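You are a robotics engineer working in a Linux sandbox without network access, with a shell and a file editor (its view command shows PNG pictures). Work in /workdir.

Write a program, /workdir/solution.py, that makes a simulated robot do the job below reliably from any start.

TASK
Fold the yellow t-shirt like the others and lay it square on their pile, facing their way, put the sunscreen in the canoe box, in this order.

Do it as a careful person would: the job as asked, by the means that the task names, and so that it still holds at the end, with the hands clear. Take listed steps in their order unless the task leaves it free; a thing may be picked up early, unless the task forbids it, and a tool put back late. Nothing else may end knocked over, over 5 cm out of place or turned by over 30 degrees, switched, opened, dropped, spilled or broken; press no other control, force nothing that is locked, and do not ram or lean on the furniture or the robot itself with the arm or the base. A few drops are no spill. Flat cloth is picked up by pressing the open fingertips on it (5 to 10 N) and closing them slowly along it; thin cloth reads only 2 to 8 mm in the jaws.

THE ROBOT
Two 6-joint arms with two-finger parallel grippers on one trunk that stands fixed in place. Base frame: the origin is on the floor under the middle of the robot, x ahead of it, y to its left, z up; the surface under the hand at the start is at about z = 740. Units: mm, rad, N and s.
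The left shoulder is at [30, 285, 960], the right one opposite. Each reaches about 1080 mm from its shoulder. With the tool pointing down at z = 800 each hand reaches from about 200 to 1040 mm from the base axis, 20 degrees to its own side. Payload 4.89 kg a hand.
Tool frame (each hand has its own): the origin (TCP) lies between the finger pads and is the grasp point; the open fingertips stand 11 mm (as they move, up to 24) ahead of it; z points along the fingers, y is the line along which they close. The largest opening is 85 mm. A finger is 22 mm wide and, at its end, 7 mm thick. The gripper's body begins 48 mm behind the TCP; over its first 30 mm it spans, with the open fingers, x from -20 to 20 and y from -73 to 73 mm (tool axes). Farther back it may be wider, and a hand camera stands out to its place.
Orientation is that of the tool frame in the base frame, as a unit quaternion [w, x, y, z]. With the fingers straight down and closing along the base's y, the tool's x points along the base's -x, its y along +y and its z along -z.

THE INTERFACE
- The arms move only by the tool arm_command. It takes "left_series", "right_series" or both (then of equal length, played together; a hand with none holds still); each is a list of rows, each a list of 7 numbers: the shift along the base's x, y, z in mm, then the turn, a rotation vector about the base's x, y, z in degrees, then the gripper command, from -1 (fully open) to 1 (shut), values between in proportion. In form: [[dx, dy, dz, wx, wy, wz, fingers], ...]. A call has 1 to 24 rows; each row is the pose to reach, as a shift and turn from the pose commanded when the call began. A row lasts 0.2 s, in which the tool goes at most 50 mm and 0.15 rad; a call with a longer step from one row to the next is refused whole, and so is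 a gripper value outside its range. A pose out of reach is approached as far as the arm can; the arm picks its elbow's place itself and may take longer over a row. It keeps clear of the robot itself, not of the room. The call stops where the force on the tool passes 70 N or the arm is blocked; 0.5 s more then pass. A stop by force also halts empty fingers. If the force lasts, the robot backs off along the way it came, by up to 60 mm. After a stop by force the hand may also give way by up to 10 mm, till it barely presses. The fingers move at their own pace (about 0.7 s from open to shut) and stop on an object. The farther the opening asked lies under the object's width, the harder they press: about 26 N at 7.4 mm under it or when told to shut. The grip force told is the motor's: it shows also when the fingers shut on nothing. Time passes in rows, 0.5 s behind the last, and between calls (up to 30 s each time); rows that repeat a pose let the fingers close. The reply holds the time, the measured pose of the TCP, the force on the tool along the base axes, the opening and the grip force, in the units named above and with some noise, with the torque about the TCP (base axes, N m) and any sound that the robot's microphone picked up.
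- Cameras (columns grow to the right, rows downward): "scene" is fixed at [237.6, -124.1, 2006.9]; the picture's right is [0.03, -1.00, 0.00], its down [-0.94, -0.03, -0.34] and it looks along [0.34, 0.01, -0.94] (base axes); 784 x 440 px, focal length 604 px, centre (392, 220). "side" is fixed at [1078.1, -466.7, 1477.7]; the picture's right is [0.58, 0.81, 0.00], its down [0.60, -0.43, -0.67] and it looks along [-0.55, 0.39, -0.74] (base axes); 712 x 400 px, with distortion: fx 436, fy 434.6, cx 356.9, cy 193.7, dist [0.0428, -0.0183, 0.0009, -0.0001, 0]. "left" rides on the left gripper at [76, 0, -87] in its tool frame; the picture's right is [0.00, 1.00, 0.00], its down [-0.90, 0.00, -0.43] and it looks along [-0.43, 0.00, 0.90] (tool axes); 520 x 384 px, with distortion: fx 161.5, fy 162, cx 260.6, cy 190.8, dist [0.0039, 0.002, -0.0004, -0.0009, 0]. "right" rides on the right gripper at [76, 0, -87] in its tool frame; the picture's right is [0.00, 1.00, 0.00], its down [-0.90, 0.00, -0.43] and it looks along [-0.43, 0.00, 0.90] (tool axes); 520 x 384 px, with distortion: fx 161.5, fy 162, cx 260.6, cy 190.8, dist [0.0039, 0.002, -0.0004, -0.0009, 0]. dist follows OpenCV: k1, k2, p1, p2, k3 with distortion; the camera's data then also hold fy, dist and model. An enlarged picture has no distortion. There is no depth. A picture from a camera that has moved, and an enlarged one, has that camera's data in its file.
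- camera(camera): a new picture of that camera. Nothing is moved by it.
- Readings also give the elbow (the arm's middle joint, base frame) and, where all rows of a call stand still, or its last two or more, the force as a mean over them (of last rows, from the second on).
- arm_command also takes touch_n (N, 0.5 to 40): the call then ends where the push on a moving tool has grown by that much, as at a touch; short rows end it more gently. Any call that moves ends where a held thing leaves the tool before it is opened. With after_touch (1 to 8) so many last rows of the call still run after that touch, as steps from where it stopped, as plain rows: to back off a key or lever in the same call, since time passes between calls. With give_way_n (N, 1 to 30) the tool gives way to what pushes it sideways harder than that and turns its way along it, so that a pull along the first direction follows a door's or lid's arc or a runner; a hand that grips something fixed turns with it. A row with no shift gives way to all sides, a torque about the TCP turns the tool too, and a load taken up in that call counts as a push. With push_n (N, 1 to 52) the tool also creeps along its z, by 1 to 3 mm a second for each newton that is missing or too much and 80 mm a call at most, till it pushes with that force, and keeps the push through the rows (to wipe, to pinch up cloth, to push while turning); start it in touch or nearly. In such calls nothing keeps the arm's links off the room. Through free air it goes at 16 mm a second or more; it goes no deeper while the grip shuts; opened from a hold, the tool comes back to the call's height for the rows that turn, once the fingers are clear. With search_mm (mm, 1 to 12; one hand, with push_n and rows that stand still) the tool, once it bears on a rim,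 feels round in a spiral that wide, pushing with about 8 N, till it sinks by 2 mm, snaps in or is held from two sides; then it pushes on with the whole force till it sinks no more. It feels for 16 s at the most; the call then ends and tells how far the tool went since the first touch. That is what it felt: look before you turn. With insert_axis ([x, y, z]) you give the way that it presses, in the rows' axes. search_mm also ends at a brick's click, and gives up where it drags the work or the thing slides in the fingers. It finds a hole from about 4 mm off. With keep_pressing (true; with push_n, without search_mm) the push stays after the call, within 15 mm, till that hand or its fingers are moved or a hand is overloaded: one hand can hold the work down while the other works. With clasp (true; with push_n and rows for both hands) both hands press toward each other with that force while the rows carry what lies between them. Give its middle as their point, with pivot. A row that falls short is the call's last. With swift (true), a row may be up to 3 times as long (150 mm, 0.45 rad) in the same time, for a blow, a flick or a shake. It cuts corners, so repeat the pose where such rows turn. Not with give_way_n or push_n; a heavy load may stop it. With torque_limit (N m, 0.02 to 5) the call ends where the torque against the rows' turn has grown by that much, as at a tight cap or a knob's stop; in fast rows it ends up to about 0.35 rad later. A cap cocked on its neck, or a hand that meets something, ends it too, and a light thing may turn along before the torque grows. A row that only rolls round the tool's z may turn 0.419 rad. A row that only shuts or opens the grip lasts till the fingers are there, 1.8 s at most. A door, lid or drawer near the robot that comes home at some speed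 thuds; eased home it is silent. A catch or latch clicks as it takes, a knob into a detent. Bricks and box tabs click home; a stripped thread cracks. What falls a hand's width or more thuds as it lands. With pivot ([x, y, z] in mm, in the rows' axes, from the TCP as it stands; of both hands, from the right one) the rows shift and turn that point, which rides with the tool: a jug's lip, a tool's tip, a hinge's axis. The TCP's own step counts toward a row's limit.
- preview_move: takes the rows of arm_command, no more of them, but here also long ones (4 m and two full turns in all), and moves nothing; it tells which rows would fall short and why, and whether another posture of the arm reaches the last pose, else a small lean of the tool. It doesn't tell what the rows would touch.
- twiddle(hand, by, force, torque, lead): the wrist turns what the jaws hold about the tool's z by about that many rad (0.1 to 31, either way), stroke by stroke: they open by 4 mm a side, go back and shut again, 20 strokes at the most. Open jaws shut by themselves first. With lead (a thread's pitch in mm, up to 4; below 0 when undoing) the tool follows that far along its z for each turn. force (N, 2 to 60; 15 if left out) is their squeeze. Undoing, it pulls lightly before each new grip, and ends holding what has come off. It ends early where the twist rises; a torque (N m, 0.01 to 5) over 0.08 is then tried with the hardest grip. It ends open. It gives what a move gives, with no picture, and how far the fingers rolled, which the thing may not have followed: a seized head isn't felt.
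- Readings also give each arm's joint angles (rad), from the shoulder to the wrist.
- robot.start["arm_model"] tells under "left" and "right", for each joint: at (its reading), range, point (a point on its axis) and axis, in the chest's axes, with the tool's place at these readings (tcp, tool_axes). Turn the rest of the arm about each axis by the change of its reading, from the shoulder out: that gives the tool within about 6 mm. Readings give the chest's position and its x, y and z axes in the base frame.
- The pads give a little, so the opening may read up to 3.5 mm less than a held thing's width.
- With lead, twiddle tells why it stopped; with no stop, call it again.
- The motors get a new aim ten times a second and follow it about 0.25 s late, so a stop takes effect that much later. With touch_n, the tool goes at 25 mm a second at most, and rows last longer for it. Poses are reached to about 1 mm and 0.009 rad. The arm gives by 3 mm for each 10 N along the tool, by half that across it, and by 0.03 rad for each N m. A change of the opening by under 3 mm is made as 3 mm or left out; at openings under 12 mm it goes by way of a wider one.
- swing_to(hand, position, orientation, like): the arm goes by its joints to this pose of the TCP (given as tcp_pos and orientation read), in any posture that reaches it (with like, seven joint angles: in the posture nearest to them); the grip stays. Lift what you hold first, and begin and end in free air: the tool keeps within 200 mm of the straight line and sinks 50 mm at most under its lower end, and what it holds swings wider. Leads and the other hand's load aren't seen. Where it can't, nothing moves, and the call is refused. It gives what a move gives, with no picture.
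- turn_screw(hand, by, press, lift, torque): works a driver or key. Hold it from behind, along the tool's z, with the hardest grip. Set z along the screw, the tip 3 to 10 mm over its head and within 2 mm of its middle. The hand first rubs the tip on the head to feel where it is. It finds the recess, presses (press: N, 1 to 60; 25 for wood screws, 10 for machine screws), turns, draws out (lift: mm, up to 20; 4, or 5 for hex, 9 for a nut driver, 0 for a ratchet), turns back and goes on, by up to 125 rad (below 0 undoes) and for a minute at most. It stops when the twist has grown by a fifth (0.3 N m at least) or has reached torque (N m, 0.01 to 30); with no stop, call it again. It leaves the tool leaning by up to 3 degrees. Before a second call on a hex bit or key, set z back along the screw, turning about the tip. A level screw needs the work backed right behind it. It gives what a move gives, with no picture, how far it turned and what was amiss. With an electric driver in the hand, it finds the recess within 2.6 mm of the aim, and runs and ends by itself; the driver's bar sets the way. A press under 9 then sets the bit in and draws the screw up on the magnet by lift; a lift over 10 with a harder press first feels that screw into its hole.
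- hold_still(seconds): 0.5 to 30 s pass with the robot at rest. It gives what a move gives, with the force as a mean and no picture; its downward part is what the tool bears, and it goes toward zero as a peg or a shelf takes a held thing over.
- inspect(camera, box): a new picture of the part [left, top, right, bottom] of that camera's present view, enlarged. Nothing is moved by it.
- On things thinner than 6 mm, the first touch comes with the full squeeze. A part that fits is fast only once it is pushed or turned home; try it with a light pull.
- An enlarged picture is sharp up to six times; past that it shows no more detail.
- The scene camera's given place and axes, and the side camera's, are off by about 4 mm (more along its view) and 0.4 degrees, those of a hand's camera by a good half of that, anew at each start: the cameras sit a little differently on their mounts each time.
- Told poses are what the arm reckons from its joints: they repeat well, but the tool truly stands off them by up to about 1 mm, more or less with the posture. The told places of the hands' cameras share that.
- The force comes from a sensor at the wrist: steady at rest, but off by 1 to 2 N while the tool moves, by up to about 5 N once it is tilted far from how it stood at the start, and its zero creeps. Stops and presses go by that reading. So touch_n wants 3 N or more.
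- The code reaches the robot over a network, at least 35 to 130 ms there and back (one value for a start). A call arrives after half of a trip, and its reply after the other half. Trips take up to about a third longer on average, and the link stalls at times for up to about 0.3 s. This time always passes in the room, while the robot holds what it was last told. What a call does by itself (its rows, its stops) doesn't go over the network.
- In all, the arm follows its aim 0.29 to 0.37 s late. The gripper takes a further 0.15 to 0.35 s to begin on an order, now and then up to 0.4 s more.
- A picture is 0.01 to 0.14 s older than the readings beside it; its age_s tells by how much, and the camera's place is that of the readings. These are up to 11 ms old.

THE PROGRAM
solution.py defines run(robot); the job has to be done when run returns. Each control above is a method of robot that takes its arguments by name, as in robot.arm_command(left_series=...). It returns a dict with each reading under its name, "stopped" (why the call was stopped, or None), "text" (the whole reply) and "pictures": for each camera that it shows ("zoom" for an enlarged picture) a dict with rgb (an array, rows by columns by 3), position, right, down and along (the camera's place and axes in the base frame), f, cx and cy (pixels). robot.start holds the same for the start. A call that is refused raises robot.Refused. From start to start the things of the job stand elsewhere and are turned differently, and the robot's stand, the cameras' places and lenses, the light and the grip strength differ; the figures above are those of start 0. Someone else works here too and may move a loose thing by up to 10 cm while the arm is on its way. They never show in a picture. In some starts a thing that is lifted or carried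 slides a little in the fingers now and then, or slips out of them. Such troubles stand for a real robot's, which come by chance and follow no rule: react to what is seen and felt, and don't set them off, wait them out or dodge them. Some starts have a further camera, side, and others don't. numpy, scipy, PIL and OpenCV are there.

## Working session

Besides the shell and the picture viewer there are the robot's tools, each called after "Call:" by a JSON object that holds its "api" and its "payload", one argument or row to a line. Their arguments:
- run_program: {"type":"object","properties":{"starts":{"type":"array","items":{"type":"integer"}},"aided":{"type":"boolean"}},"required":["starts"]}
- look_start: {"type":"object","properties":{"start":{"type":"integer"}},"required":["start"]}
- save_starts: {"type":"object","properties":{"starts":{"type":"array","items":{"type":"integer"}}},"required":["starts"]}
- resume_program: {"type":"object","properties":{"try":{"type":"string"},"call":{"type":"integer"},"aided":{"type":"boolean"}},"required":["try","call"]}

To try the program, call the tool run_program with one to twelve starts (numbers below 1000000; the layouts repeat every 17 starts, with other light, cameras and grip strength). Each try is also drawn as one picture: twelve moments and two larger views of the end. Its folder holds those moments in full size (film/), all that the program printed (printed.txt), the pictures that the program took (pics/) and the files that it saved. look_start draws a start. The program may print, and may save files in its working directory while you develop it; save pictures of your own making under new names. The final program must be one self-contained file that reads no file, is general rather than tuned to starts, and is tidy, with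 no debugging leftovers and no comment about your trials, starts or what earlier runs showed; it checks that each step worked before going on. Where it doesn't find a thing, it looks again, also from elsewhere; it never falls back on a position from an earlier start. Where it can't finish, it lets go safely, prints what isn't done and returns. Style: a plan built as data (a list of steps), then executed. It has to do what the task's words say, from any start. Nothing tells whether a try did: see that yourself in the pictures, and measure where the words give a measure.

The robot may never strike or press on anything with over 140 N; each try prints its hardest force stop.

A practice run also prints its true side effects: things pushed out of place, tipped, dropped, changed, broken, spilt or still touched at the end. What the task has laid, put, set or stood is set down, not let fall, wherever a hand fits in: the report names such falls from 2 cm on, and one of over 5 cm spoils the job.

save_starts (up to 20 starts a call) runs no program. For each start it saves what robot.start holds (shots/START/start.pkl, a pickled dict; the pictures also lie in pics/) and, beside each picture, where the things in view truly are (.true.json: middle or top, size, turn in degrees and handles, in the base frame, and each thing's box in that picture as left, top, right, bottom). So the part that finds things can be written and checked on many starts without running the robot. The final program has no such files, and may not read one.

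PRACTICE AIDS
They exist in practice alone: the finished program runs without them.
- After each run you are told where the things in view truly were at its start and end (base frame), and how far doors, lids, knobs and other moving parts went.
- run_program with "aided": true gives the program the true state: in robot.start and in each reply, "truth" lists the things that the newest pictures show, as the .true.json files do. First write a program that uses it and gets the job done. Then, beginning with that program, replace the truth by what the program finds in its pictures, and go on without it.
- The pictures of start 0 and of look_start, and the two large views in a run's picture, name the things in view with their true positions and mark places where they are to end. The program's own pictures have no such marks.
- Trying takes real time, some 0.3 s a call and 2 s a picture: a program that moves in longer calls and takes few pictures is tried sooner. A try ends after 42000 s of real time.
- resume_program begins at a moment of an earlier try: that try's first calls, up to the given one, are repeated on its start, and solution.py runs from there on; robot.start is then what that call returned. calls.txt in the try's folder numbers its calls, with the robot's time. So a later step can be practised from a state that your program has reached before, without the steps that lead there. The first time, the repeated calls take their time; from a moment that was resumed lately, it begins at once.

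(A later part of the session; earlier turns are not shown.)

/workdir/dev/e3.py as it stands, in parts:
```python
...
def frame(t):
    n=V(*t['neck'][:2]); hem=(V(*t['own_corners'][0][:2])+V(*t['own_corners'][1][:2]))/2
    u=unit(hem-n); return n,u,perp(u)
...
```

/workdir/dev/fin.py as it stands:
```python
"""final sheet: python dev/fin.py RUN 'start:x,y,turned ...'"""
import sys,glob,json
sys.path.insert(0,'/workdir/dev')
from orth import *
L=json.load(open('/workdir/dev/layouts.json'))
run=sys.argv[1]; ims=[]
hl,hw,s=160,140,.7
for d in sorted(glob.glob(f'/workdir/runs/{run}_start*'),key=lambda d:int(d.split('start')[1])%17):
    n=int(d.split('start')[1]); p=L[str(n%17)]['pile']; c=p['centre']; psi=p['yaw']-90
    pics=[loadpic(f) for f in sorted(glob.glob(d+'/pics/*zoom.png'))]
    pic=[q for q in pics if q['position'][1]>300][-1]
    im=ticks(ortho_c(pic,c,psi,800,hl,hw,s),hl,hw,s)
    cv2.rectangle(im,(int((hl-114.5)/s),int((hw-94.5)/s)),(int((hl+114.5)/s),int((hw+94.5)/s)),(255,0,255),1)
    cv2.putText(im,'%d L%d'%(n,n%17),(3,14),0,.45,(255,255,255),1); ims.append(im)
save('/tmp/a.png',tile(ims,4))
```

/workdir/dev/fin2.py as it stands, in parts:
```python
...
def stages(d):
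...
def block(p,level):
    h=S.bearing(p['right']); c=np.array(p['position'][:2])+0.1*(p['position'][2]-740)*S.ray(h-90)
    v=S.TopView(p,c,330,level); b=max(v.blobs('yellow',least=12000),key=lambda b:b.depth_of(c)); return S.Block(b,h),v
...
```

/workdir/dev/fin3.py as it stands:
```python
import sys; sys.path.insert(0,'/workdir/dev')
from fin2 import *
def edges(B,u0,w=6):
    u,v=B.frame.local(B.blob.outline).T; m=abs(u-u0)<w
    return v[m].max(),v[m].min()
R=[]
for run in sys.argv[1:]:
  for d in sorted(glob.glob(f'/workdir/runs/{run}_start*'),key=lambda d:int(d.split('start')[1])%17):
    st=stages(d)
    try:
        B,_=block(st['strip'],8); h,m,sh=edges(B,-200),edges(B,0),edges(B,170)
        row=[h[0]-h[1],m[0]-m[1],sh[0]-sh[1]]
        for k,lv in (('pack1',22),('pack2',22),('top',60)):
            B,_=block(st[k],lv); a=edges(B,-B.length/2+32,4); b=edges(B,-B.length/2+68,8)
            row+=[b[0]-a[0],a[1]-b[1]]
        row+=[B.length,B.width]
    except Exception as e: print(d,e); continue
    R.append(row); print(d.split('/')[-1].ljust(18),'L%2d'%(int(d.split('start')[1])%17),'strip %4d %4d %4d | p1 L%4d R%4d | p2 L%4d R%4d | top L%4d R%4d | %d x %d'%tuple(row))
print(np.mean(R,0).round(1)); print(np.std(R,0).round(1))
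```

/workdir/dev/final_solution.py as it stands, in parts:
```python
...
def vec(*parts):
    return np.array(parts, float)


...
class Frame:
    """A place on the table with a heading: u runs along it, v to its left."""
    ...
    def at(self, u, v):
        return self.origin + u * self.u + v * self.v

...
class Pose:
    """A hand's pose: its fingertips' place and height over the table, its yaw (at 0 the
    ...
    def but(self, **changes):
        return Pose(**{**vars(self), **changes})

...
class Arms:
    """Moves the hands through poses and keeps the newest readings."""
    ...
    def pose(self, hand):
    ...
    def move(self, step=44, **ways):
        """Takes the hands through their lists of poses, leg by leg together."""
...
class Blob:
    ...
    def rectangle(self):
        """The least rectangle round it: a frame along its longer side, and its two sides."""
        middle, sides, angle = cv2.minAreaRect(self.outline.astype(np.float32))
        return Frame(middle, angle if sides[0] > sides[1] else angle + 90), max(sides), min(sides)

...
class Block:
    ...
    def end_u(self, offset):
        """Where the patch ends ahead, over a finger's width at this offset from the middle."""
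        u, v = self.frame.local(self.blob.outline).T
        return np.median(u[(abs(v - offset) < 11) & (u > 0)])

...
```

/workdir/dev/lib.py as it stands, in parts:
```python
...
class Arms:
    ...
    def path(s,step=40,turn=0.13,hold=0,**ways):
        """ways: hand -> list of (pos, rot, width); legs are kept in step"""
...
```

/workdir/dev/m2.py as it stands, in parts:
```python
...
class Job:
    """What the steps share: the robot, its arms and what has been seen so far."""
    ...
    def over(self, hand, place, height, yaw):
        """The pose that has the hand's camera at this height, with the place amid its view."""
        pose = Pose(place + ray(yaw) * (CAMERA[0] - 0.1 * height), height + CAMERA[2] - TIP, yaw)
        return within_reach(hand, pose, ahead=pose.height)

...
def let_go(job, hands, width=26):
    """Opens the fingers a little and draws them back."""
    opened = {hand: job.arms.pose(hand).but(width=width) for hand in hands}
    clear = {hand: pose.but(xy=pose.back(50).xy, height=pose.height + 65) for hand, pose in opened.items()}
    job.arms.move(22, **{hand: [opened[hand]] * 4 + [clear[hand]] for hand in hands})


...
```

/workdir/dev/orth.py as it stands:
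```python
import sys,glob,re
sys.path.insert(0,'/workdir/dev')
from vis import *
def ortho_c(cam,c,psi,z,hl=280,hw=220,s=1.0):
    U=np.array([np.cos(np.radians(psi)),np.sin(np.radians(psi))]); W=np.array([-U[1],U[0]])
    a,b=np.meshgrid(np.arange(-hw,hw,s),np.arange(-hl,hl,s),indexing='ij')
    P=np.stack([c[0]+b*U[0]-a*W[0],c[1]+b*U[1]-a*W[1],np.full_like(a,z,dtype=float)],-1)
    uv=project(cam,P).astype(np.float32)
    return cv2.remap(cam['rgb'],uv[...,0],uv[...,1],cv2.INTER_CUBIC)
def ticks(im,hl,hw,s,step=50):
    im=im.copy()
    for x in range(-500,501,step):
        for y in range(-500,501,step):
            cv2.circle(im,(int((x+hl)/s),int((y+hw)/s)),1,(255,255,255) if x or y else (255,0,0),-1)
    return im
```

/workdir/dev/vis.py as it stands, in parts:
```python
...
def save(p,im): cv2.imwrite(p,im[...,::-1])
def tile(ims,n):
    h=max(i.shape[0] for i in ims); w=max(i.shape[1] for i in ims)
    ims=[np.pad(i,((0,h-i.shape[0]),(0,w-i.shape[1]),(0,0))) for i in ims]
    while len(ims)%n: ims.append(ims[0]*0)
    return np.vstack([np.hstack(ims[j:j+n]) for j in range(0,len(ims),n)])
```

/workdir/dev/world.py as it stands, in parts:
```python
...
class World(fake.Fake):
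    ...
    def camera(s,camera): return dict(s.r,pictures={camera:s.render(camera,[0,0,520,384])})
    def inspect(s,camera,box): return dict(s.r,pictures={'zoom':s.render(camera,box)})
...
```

```bash
cd /workdir; cat runs/025_start281895/calls.txt | tail -14; ls runs/025_start281895/pics | grep png | tail -8; python dev/fin3.py 025; sed -i 's/pic=\[q for q in pics if q\[.position.\]\[1\]>300\]\[-1\]/pic=[q for q in pics if q["position"][1]>100][-1]/' dev/fin.py; python dev/fin.py 025
```

```text
39 87.1 s arm_command
40 91.1 s arm_command
41 94.7 s arm_command
42 94.8 s inspect
43 98.4 s arm_command
44 98.5 s inspect
45 98.7 s inspect
46 100.1 s arm_command
47 101.3 s arm_command
48 103.5 s arm_command
49 107.1 s arm_command
50 113.1 s arm_command
51 116.1 s arm_command
52 117.5 s arm_command
022_zoom.png
023_zoom.png
039_zoom.png
042_zoom.png
043_zoom.png
054_zoom.png
056_zoom.png
057_zoom.png
025_start890630    L 0 strip  184  179  171 | p1 L  10 R   1 | p2 L  13 R   0 | top L   3 R   2 | 233 x 176
/workdir/runs/025_start281895 'pack1'
025_start363428    L 2 strip  180  187  183 | p1 L  10 R  -1 | p2 L   9 R  -2 | top L   1 R   1 | 225 x 190
025_start220171    L 4 strip  185  182  172 | p1 L  15 R   0 | p2 L   8 R   2 | top L   1 R   8 | 230 x 178
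025_start268268    L 8 strip  181  182  171 | p1 L  10 R  -2 | p2 L  10 R   0 | top L  -1 R   1 | 216 x 178
025_start215501    L 9 strip  177  182  178 | p1 L   5 R   5 | p2 L  -1 R  25 | top L   0 R   2 | 220 x 194
025_start916770    L11 strip  184  184  179 | p1 L  10 R   3 | p2 L   9 R   4 | top L   0 R   9 | 226 x 182
025_start200952    L12 strip  183  185  172 | p1 L  12 R   2 | p2 L  12 R   2 | top L   0 R   0 | 225 x 182
025_start387783    L13 strip  183  179  172 | p1 L  18 R  -2 | p2 L  16 R  -3 | top L   7 R  -3 | 226 x 176
025_start663609    L14 strip  179  183  177 | p1 L  11 R  -3 | p2 L   6 R  -3 | top L   2 R   0 | 226 x 174
025_start199850    L15 strip  177  184  177 | p1 L   8 R   7 | p2 L   9 R   7 | top L  -1 R   7 | 226 x 185
025_start308600    L16 strip  181  186  181 | p1 L  14 R   0 | p2 L  12 R   0 | top L  -1 R   0 | 224 x 184
[181.8 183.6 176.3  11.6   0.9   9.8   3.1   1.1   2.9 225.7 182.1]
[2.5 2.4 4.1 3.3 3.4 4.5 7.8 2.6 3.8 4.2 6. ]
```

View /workdir/runs/025_start281895/film.png

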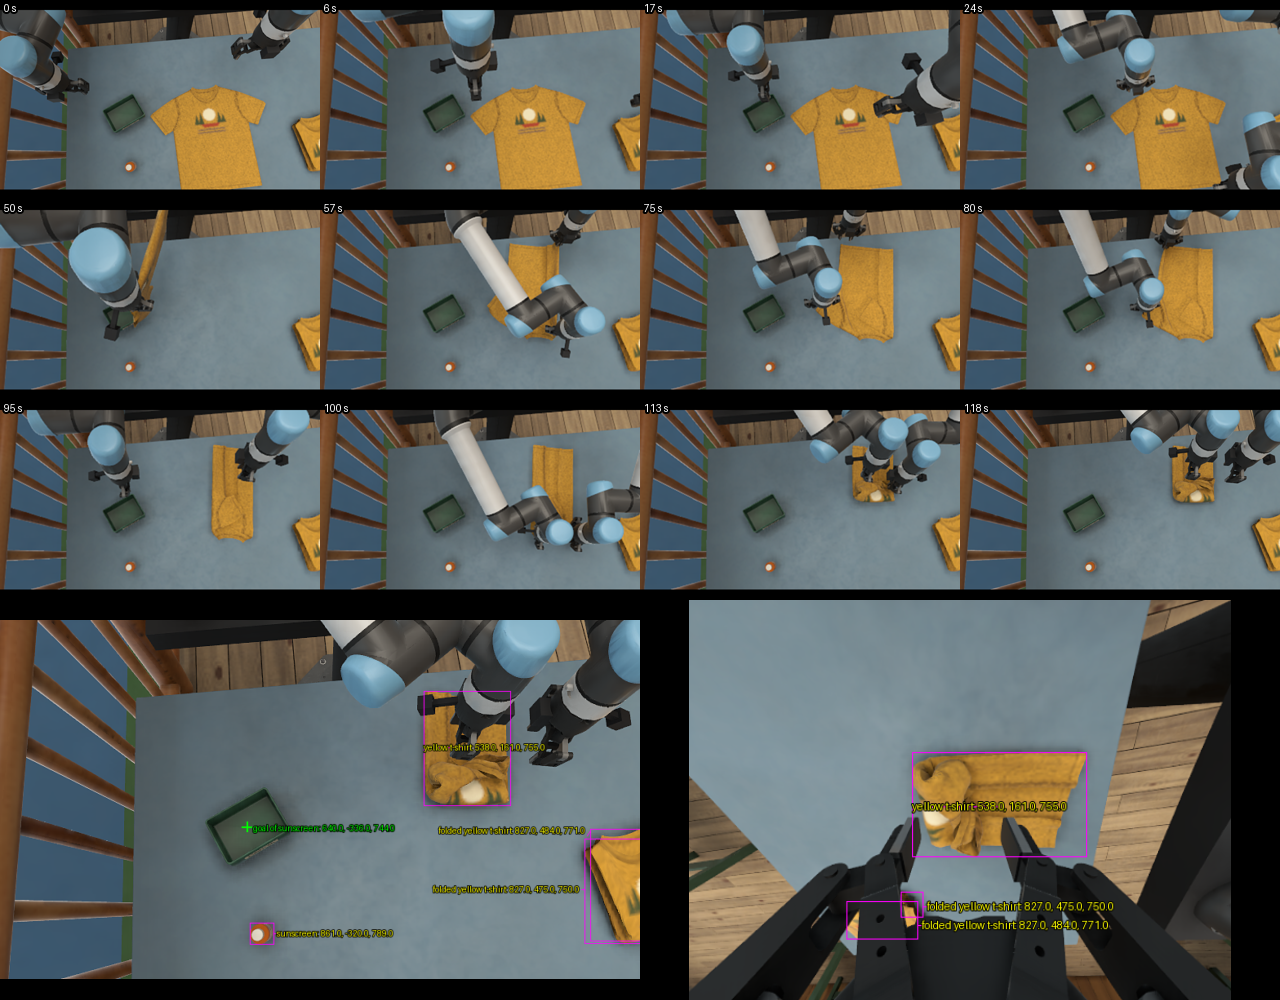

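View /tmp/a.png

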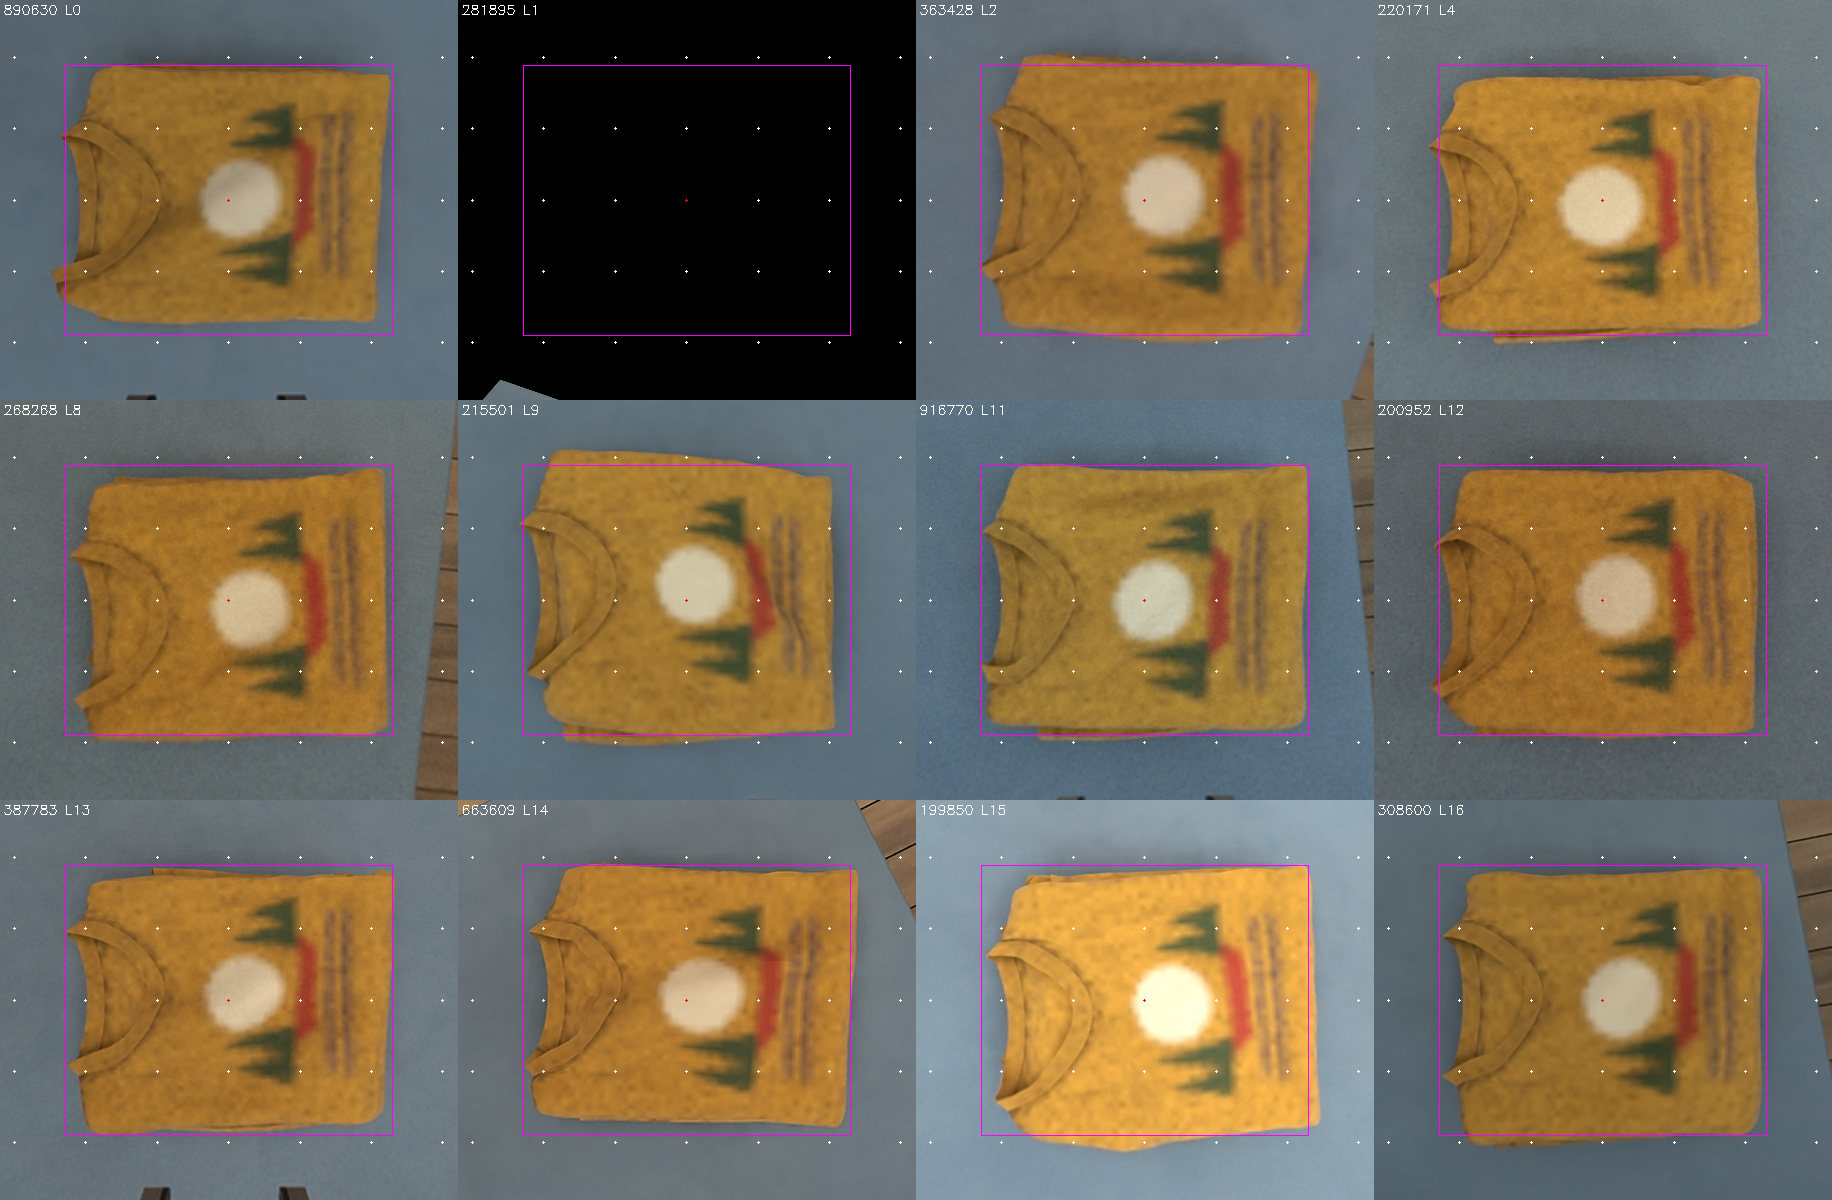

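```bash
cd /workdir; cp solution.py dev/final_025.py; cat dev/mid.py | head -40; cat > solution.py <<'E'
import numpy as np, cv2
def run(robot):
    s=robot.start
    print(s.get('text'))
    ims=[]
    for cam,box in (('side',None),('left',None),('right',None)):
        try: ims.append(cv2.resize(robot.camera(camera=cam)['pictures'][cam]['rgb'],(600,420)))
        except Exception as e: print(cam,e)
    cv2.imwrite('probe.png',np.hstack(ims)[...,::-1])
E
```

```text
"""film frames that fall inside a carry of a step: python dev/mid.py RUN step"""
import sys,glob,re
for d in sorted(glob.glob(f'/workdir/runs/{sys.argv[1]}_start*')):
    L=open(d+'/log.txt').read().split('STEP '+sys.argv[2])[1].split('STEP')[0].splitlines()
    T=[(float(re.search(r't=([\d.]+)',l)[1]),l) for l in L if l.startswith('  t=')]
    print(d[-3:],'carry',T[-3][0],T[-2][0],T[-1][0],re.findall(r'w[\d.]+ g\d+',T[-2][1]),[f.split('/')[-1] for f in sorted(glob.glob(d+'/film/*s.png')) if T[-3][0]-.5<=int(re.search(r'_(\d+)s',f[-12:])[1])<=T[-2][0]+.6])
```

Call:
{"api": "resume_program", "payload": {
  "try": "025_start281895",
  "call": 49
}}

```text
start 281895: the program ran to its end; ended at 108 s after 3 calls; force stops 0; side effects: camp tee is still touched; picture: runs/026_start281895/film.png
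truly, at the start (base frame, mm): yellow t-shirt middle [757.0, 36.0, 742.0], its own corners (two of the hem, then the upper outer ends) [[993.0, -125.0, 742.0], [984.0, 208.0, 742.0], [636.0, 285.0, 743.0], [649.0, -219.0, 743.0]], the middle of its top edge [554.0, 31.0, 742.0], 100% lying open; sunscreen middle [861.0, -320.0, 789.0], turned 175.0 degrees; camp box top [640.0, -336.0, 744.0], turned 116.0 degrees; canoe box middle [640.0, -336.0, 767.0], turned 116.0 degrees
truly, at the end (base frame, mm): yellow t-shirt middle [538.0, 161.0, 771.0], its own corners (two of the hem, then the upper outer ends) [[355.0, 147.0, 753.0], [377.0, 216.0, 757.0], [589.0, 108.0, 826.0], [588.0, 167.0, 751.0]], the middle of its top edge [578.0, 160.0, 852.0], 33% lying open; sunscreen middle [861.0, -320.0, 789.0], turned 175.0 degrees; camp box top [640.0, -336.0, 744.0], turned 116.0 degrees; folded yellow t-shirt middle [827.0, 484.0, 771.0], turned 98.0 degrees; folded yellow t-shirt middle [827.0, 475.0, 750.0], turned 96.0 degrees
clock: 107.1
left_tcp_pos: [566.5, 227.4, 883.4]
left_orientation: [0.027, 0.767, 0.64, 0.02]
left_force: [0.7, -0.2, -0.4]
left_wrist_torque: [0.04, 0.12, -0.01]
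left_width: 4.8
left_grasp_force: 18.3
left_joint angles: [0.11, 0.258, 0.0, 2.012, 2.337, 1.562, -1.641]
left_elbow: [166.9, 400.9, 1371.0]
right_tcp_pos: [536.5, 84.1, 885.0]
right_orientation: [0.012, -0.639, 0.769, -0.013]
right_force: [0.6, 0.2, -0.2]
right_wrist_torque: [-0.02, 0.08, 0.0]
right_width: 0.0
right_grasp_force: 0.0
right_joint angles: [0.628, 0.581, 0.0, 1.499, 2.108, 1.597, -0.757]
right_elbow: [243.9, -277.0, 1315.0]
left joints allow a turn about the tool's z of: [1.396, -4.712]
right joints allow a turn about the tool's z of: [3.665, -2.269]
chest position: [0.0, 0.0, 960.1]
chest axes: [[1.0, 0.0, -0.0001], [0.0, 1.0, 0.0], [0.0001, 0.0, 1.0]]
stopped in row 15 (right hand): the held thing left the tool; the commanded pose is now the measured one
```

```bash
cd /workdir; ls runs/026_start281895; python - <<'E'
import sys; sys.path.insert(0,'dev')
from fin2 import *
st=stages('/workdir/runs/025_start281895')
B,v=block(st['strip'],8); hl,hw,s=240,120,.6
im=ticks(ortho_c(st['strip'],B.frame.origin,B.frame.heading,748,hl,hw,s),hl,hw,s)
for a in (B.width/2-18,21-B.width/2):
    u=B.end_u(a)
    for du in (-32,5): cv2.rectangle(im,(int((hl+u+du-3)/s),int((hw-a-11)/s)),(int((hl+u+du+3)/s),int((hw-a+11)/s)),(255,0,255),1)
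p=cv2.imread('runs/026_start281895/probe.png')[...,::-1]
save('/tmp/a.png',tile([p,im],1))
E
grep -h -A8 "STEP fold_in_half" runs/020_start*/log.txt | grep -o "w[0-9.]* g[0-9]*" | head -0; for d in runs/019_start* runs/020_start*; do awk '/STEP fold_in_half/{f=1} /STEP line_up/{f=0} f' $d/log.txt | grep "t=" | tail -3 | head -2 | grep -o "w[0-9.]* g[0-9]*" | tr '\n' ' '; echo; done
```

```text
calls.txt
film
film.png
pics
printed.txt
probe.png
solution.py
w3.4 g15 w4.9 g10 w3.4 g15 w4.2 g6 
w4.3 g29 w3.1 g29 w4.1 g29 w3.1 g29 
w4.6 g18 w4.6 g30 w3.4 g30 
w2.8 g38 w4.3 g38 w2.5 g38 
w5.2 g21 w2.3 g12 w4.9 g19 w2.0 g11 
w3.6 g11 w4.4 g30 w3.6 g10 
w3.6 g32 w2.4 g10 w3.6 g33 w2.0 g9 
w4.4 g37 w3.5 g6 w4.0 g37 w2.0 g37 
w4.0 g30 w3.5 g5 w4.0 g29 w2.0 g30 
w3.5 g40 w3.5 g40 w2.4 g11 
w5.6 g9 w5.2 g7 w2.0 g6 
w4.3 g9 w3.6 g32 w4.3 g8 w3.1 g33 
w3.5 g34 w2.0 g33 w3.5 g34 w2.0 g34 
w4.3 g29 w3.5 g29 w4.3 g29 w3.5 g29 
w5.7 g14 w4.1 g23 w5.1 g14 w3.2 g23 
w4.1 g30 w4.1 g30 w2.4 g4 
w4.9 g8 w4.3 g25 w2.9 g38 
w4.8 g21 w4.5 g11 w4.8 g20 w3.5 g8 
w5.5 g14 w2.5 g20 w5.2 g13 w2.0 g20 
w5.2 g6 w5.2 g5 w4.0 g10 
w4.3 g26 w3.6 g8 w4.3 g27 w2.4 g5 
w4.8 g28 w4.0 g4 w4.5 g32 w1.9 g32 
w3.1 g43 w2.4 g19 w3.1 g43 w2.4 g18 
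w3.1 g44 w3.9 g13 w3.1 g44 
```

View /tmp/a.png

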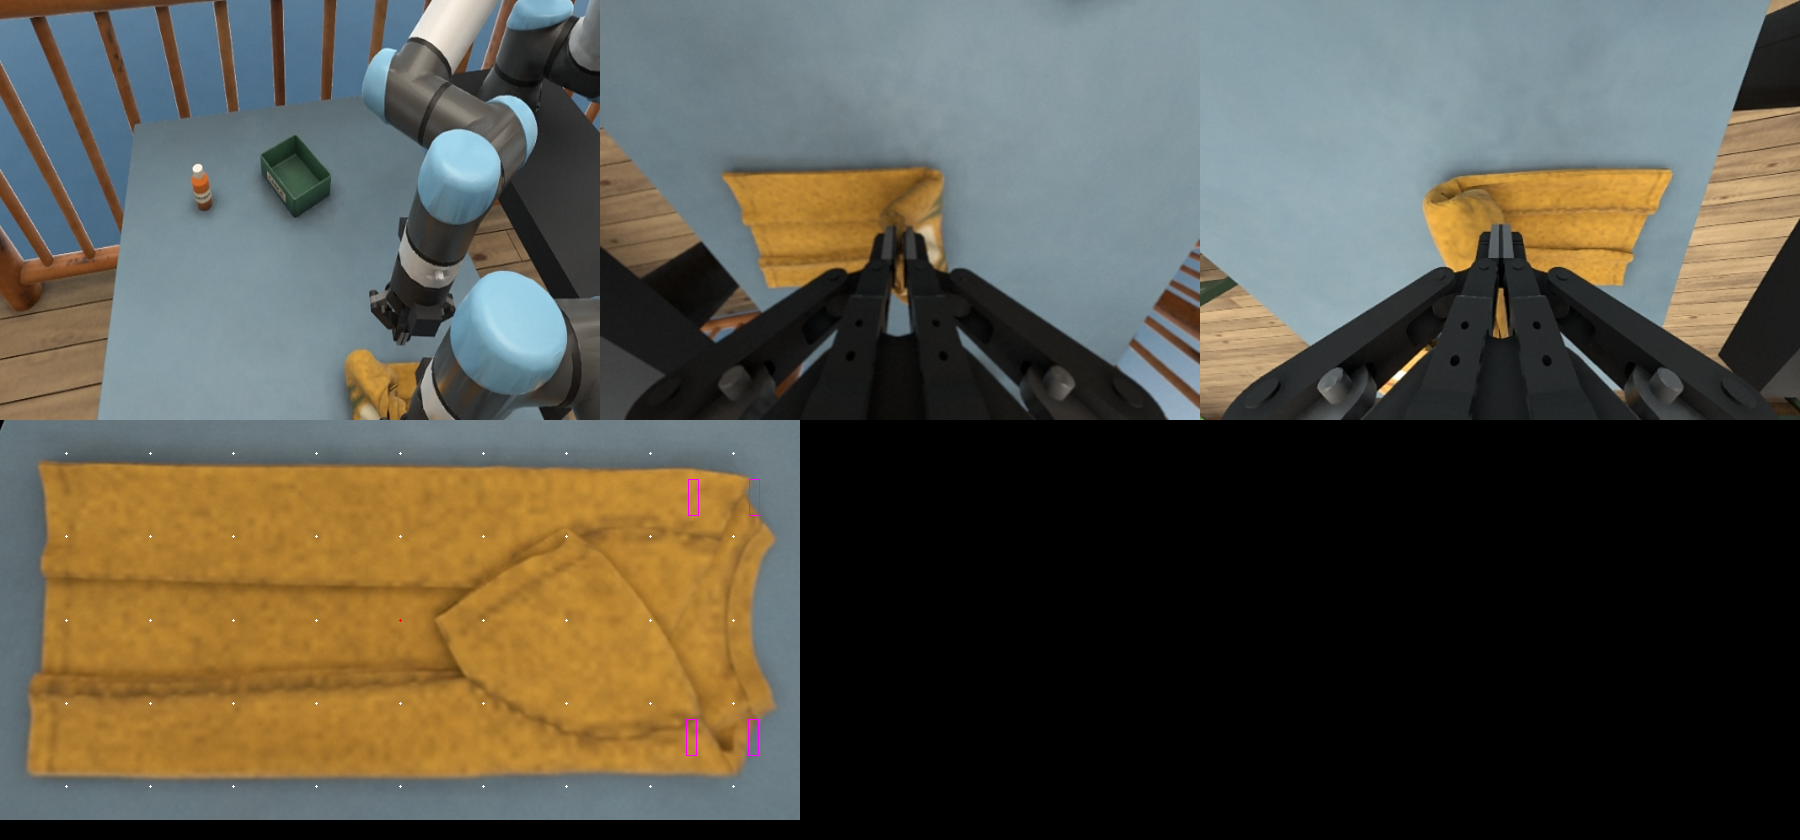

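```bash
cd /workdir; python - <<'E'
import glob,re,collections
R=collections.defaultdict(list)
for run in ('016','017','018','019','020'):
  for d in sorted(glob.glob(f'/workdir/runs/{run}_start*')):
    step=None; L=open(d+'/log.txt').read().splitlines(); T=[]
    for l in L:
        if l.startswith('STEP'): step=l.split()[1]
        if l.startswith('  t='): T.append((step,l))
    for i,(s,l) in enumerate(T):
        if 'push_n' in l and i+2<len(T) and 'push_n' not in T[i+1][1]:
            a={m[0]:(float(m[1]),int(m[2])) for m in re.findall(r'\| (\w) .*? w([\d.]+) g(\d+)',l)}
            b={m[0]:(float(m[1]),int(m[2])) for m in re.findall(r'\| (\w) .*? w([\d.]+) g(\d+)',T[i+1][1])}
            for h in a:
                if h in b: R[s,h].append((a[h],b[h],a[h][1]<9 and a[h][0]>4.5))
for k,v in R.items():
    print(k,len(v),'weak(<12):',[(a,b,'R' if r else '') for a,b,r in v if a[1]<12][:30],'min w after',min(b[0] for a,b,r in v))
E
```

```text
('turn_over', 'r') 53 weak(<12): [((4.8, 7), (3.3, 27), 'R'), ((4.1, 10), (3.7, 11), ''), ((4.4, 5), (4.0, 5), ''), ((6.1, 2), (4.4, 4), 'R'), ((4.9, 3), (3.1, 12), 'R'), ((6.5, 3), (3.5, 23), 'R'), ((3.1, 11), (3.1, 11), ''), ((5.9, 6), (4.8, 3), 'R'), ((3.6, 11), (3.3, 10), ''), ((4.8, 6), (3.6, 35), 'R'), ((3.6, 7), (3.6, 6), ''), ((6.7, 4), (4.3, 23), 'R'), ((6.7, 4), (3.6, 34), 'R'), ((3.6, 10), (3.6, 9), ''), ((3.6, 11), (3.2, 11), ''), ((3.6, 10), (3.6, 10), ''), ((4.1, 8), (4.1, 7), ''), ((4.0, 4), (4.0, 4), ''), ((5.6, 4), (4.1, 10), 'R'), ((3.5, 11), (3.2, 10), '')] min w after 2.7
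('turn_over', 'l') 54 weak(<12): [((5.2, 6), (3.1, 31), 'R'), ((5.5, 4), (3.3, 36), 'R'), ((6.5, 4), (3.7, 23), 'R'), ((5.3, 3), (4.1, 32), 'R'), ((5.6, 5), (3.8, 26), 'R'), ((5.3, 6), (3.6, 35), 'R'), ((5.6, 3), (3.6, 10), 'R'), ((5.6, 5), (4.5, 21), 'R'), ((6.4, 6), (3.2, 30), 'R'), ((3.6, 10), (3.1, 9), ''), ((4.3, 6), (4.0, 4), ''), ((4.8, 9), (4.5, 9), '')] min w after 2.4
('fold_side', 'l') 59 weak(<12): [((4.0, 8), (4.0, 7), ''), ((3.3, 3), (3.3, 3), ''), ((3.3, 8), (3.0, 7), ''), ((3.6, 9), (3.6, 9), ''), ((3.1, 4), (2.7, 4), ''), ((2.7, 9), (2.7, 10), ''), ((2.9, 7), (2.9, 7), ''), ((2.9, 10), (2.9, 11), ''), ((4.0, 5), (4.0, 5), ''), ((3.5, 11), (3.5, 12), ''), ((3.6, 8), (3.6, 7), ''), ((3.1, 7), (3.1, 6), ''), ((3.1, 3), (2.7, 2), ''), ((2.7, 11), (2.7, 11), ''), ((3.6, 8), (3.6, 8), ''), ((2.8, 3), (2.8, 3), ''), ((2.7, 10), (2.7, 9), ''), ((3.0, 9), (3.0, 9), ''), ((2.8, 6), (2.8, 6), ''), ((3.5, 8), (3.5, 8), ''), ((3.6, 6), (3.6, 6), ''), ((2.7, 8), (2.7, 8), ''), ((3.6, 7), (3.6, 8), ''), ((2.8, 7), (2.8, 6), ''), ((3.3, 9), (2.9, 8), ''), ((2.9, 7), (2.9, 7), ''), ((3.2, 8), (3.2, 7), ''), ((3.2, 5), (2.7, 5), ''), ((2.9, 10), (2.9, 10), ''), ((3.2, 4), (3.2, 4), '')] min w after 2.1
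('fold_side', 'r') 59 weak(<12): [((3.2, 4), (3.2, 3), ''), ((3.7, 5), (3.7, 3), ''), ((2.9, 8), (2.9, 8), ''), ((3.6, 5), (3.6, 5), ''), ((3.1, 4), (2.3, 45), ''), ((3.2, 7), (3.2, 6), ''), ((3.3, 10), (3.3, 10), ''), ((3.5, 4), (3.5, 5), ''), ((2.9, 11), (2.9, 10), ''), ((3.1, 10), (3.1, 9), ''), ((4.0, 4), (4.0, 4), ''), ((2.8, 7), (2.8, 7), ''), ((3.2, 9), (2.7, 9), ''), ((3.3, 7), (3.3, 7), ''), ((4.0, 9), (3.6, 8), ''), ((3.7, 4), (2.7, 40), ''), ((3.6, 8), (3.6, 9), ''), ((3.7, 9), (3.1, 9), ''), ((3.6, 5), (3.6, 6), ''), ((3.2, 6), (3.2, 6), ''), ((3.4, 7), (3.4, 7), ''), ((4.2, 4), (3.4, 4), ''), ((2.8, 11), (2.8, 11), ''), ((3.2, 9), (3.2, 9), ''), ((3.6, 9), (3.6, 8), ''), ((3.5, 10), (3.5, 10), ''), ((3.3, 7), (2.9, 6), ''), ((4.1, 5), (3.6, 4), ''), ((3.2, 11), (3.2, 10), ''), ((3.2, 8), (3.2, 8), '')] min w after 2.3
('fold_in_half', 'l') 53 weak(<12): [((4.8, 9), (4.1, 7), ''), ((3.6, 5), (2.9, 3), ''), ((6.1, 6), (3.6, 32), 'R'), ((6.8, 7), (4.4, 32), 'R'), ((5.1, 6), (3.6, 38), 'R'), ((7.7, 5), (6.5, 8), 'R'), ((5.9, 10), (3.8, 30), ''), ((5.2, 6), (4.8, 5), 'R'), ((4.8, 6), (3.3, 42), 'R'), ((7.9, 4), (3.5, 40), 'R'), ((6.0, 8), (5.6, 9), 'R'), ((4.3, 9), (4.3, 8), ''), ((5.5, 7), (3.5, 34), 'R'), ((5.7, 6), (4.1, 30), 'R'), ((6.8, 7), (5.2, 6), 'R')] min w after 2.9
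('fold_in_half', 'r') 58 weak(<12): [((3.2, 9), (2.4, 7), ''), ((1.7, 0), (0.0, 24), ''), ((3.1, 6), (2.9, 4), ''), ((3.9, 5), (2.4, 28), ''), ((4.1, 9), (3.3, 7), ''), ((2.3, 10), (2.3, 10), ''), ((0.0, 2), (25.9, 0), ''), ((3.5, 4), (1.9, 29), ''), ((0.0, 0), (26.0, 0), ''), ((0.8, 0), (26.0, 0), ''), ((8.3, 5), (4.0, 31), 'R'), ((6.1, 6), (3.7, 20), 'R'), ((3.3, 11), (2.4, 8), ''), ((6.1, 7), (4.1, 40), 'R'), ((5.9, 3), (2.0, 27), 'R'), ((3.0, 9), (2.3, 7), ''), ((5.7, 4), (2.7, 29), 'R'), ((4.5, 4), (2.5, 33), ''), ((5.1, 8), (3.2, 29), 'R'), ((2.3, 8), (2.3, 7), ''), ((6.3, 7), (3.6, 42), 'R'), ((3.1, 4), (2.0, 34), ''), ((4.9, 10), (4.2, 6), ''), ((6.5, 4), (1.5, 30), 'R'), ((5.6, 7), (1.9, 37), 'R'), ((6.0, 6), (3.6, 11), 'R'), ((2.4, 10), (2.0, 9), ''), ((3.5, 6), (2.0, 37), ''), ((3.5, 5), (2.0, 30), ''), ((4.9, 5), (2.0, 33), 'R')] min w after 0.0
('line_up', 'l') 53 weak(<12): [((3.6, 7), (3.6, 7), ''), ((4.0, 9), (4.0, 9), ''), ((6.8, 6), (4.4, 32), 'R'), ((5.3, 6), (3.6, 18), 'R'), ((6.7, 6), (5.6, 16), 'R'), ((7.3, 5), (5.3, 7), 'R'), ((6.0, 11), (4.8, 33), '')] min w after 2.4
('lay_on_pile', 'l') 61 weak(<12): [((3.2, 9), (2.8, 9), '')] min w after 2.8
('square_up', 'l') 5 weak(<12): [((4.4, 7), (4.4, 7), '')] min w after 4.4
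```

Call:
{"api": "resume_program", "payload": {
  "try": "025_start281895",
  "call": 48
}}

```text
start 281895: the program ran to its end; ended at 104 s after 3 calls; force stops 0; side effects: camp tee is still touched; picture: runs/027_start281895/film.png
truly, at the start (base frame, mm): yellow t-shirt middle [757.0, 36.0, 742.0], its own corners (two of the hem, then the upper outer ends) [[993.0, -125.0, 742.0], [984.0, 208.0, 742.0], [636.0, 285.0, 743.0], [649.0, -219.0, 743.0]], the middle of its top edge [554.0, 31.0, 742.0], 100% lying open; sunscreen middle [861.0, -320.0, 789.0], turned 175.0 degrees; camp box top [640.0, -336.0, 744.0], turned 116.0 degrees; canoe box middle [640.0, -336.0, 767.0], turned 116.0 degrees
truly, at the end (base frame, mm): yellow t-shirt middle [590.0, 149.0, 746.0], its own corners (two of the hem, then the upper outer ends) [[355.0, 148.0, 753.0], [377.0, 216.0, 757.0], [696.0, 67.0, 748.0], [692.0, 175.0, 755.0]], the middle of its top edge [763.0, 115.0, 743.0], 52% lying open; sunscreen middle [861.0, -320.0, 789.0], turned 175.0 degrees; camp box top [640.0, -336.0, 744.0], turned 116.0 degrees; folded yellow t-shirt middle [827.0, 475.0, 750.0], turned 96.0 degrees; folded yellow t-shirt middle [827.0, 484.0, 771.0], turned 98.0 degrees; canoe box middle [640.0, -336.0, 767.0], turned 116.0 degrees
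clock: 103.5
left_tcp_pos: [764.0, 192.3, 767.7]
left_orientation: [-0.015, 0.768, 0.641, -0.009]
left_force: [2.0, -0.4, 7.5]
left_mean force: [2.27, -0.68, 7.05]
left_wrist_torque: [0.06, 0.17, -0.01]
left_width: 5.2
left_grasp_force: 20.4
left_joint angles: [0.133, 0.846, 0.0, 1.347, 2.161, 1.576, -1.616]
left_elbow: [373.9, 371.0, 1242.0]
right_tcp_pos: [739.9, 50.4, 768.6]
right_orientation: [-0.027, -0.637, 0.77, 0.038]
right_force: [1.7, -0.9, 6.8]
right_mean force: [1.74, -0.8, 7.22]
right_wrist_torque: [0.08, -0.02, -0.01]
right_width: 2.4
right_grasp_force: 10.6
right_joint angles: [0.426, 1.058, 0.0, 0.911, 1.897, 1.513, -0.958]
right_elbow: [394.0, -261.0, 1169.0]
left joints allow a turn about the tool's z of: [1.396, -4.538]
right joints allow a turn about the tool's z of: [4.014, -2.094]
chest position: [-0.4, -0.1, 960.1]
chest axes: [[1.0, 0.0, 0.0003], [0.0, 1.0, 0.0001], [-0.0003, -0.0001, 1.0]]
```

```bash
cd /workdir; cat > dev/r1.py <<'E'
import sys
src=open('/workdir/dev/final_025.py').read()
src+='''
MODE=%r
def run(robot):
    arms=Arms(robot); arms.asked={'left':0.,'right':0.}
    f=Frame((764,192),-10); l,r=arms.pose('left'),arms.pose('right')
    def both(keys):
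        arms.move(23,left=[l.but(xy=f.at(u,v),height=h,lean=(0,0)) for u,v,h in keys],right=[r.but(xy=f.at(u,-190),height=200,width=40,lean=(0,0)) for u,v,h in keys])
    arms.move(right=[r.but(xy=r.xy-40*f.v,height=200)])
    both(MODE)
    class J: pass
    j=J(); j.arms=arms; let_go(j,['left'],30)
    arms.move(left=[Pose((560,200),230,-100)],right=[Pose((580,-290),220,0)])
    p=Job.over(None,'left',vec(590,150),340,-100); arms.move(left=[p])
    pic=robot.inspect(camera='left',box=[110,0,410,215])['pictures']['zoom']
    cv2.imwrite('probe.png',pic['rgb'][...,::-1])
'''%(eval(sys.argv[1]),)
open('/workdir/solution.py','w').write(src)
E
python dev/r1.py "[(-150,0,135),(-90,0,120),(-40,0,80),(-10,0,40),(10,0,16)]"
```

```text
(no output)
```

Call:
{"api": "resume_program", "payload": {
  "try": "025_start281895",
  "call": 49
}}

```text
start 281895: the program ran to its end; ended at 120 s after 6 calls; force stops 0; side effects: none; picture: runs/028_start281895/film.png
truly, at the start (base frame, mm): yellow t-shirt middle [757.0, 36.0, 742.0], its own corners (two of the hem, then the upper outer ends) [[993.0, -125.0, 742.0], [984.0, 208.0, 742.0], [636.0, 285.0, 743.0], [649.0, -219.0, 743.0]], the middle of its top edge [554.0, 31.0, 742.0], 100% lying open; sunscreen middle [861.0, -320.0, 789.0], turned 175.0 degrees; camp box top [640.0, -336.0, 744.0], turned 116.0 degrees; canoe box middle [640.0, -336.0, 767.0], turned 116.0 degrees
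truly, at the end (base frame, mm): yellow t-shirt middle [593.0, 153.0, 748.0], its own corners (two of the hem, then the upper outer ends) [[365.0, 151.0, 752.0], [389.0, 221.0, 757.0], [706.0, 80.0, 751.0], [604.0, 156.0, 753.0]], the middle of its top edge [753.0, 126.0, 749.0], 48% lying open; sunscreen middle [861.0, -320.0, 789.0], turned 175.0 degrees; camp box top [640.0, -336.0, 744.0], turned 116.0 degrees; canoe box middle [640.0, -336.0, 767.0], turned 116.0 degrees
```

```bash
cd /workdir; python dev/r1.py "[(-190,-20,190),(-150,-40,220),(-80,-40,170),(-20,-20,90),(25,0,40),(45,0,16)]"
```

```text
(no output)
```

Call:
{"api": "resume_program", "payload": {
  "try": "025_start281895",
  "call": 49
}}

```text
start 281895: the program ran to its end; ended at 121 s after 6 calls; force stops 0; side effects: none; picture: runs/029_start281895/film.png
truly, at the start (base frame, mm): yellow t-shirt middle [757.0, 36.0, 742.0], its own corners (two of the hem, then the upper outer ends) [[993.0, -125.0, 742.0], [984.0, 208.0, 742.0], [636.0, 285.0, 743.0], [649.0, -219.0, 743.0]], the middle of its top edge [554.0, 31.0, 742.0], 100% lying open; sunscreen middle [861.0, -320.0, 789.0], turned 175.0 degrees; camp box top [640.0, -336.0, 744.0], turned 116.0 degrees; canoe box middle [640.0, -336.0, 767.0], turned 116.0 degrees
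truly, at the end (base frame, mm): yellow t-shirt middle [619.0, 160.0, 750.0], its own corners (two of the hem, then the upper outer ends) [[398.0, 160.0, 752.0], [423.0, 230.0, 758.0], [699.0, 118.0, 766.0], [601.0, 151.0, 745.0]], the middle of its top edge [765.0, 140.0, 761.0], 46% lying open; sunscreen middle [861.0, -320.0, 789.0], turned 175.0 degrees; camp box top [640.0, -336.0, 744.0], turned 116.0 degrees; canoe box middle [640.0, -336.0, 767.0], turned 116.0 degrees
```

```bash
cd /workdir; python -c "
import cv2,glob,numpy as np
cv2.imwrite('/tmp/a.png',np.hstack([cv2.imread(f) for f in sorted(glob.glob('runs/02[89]_start281895/probe.png'))]))"
```

```text
(no output)
```

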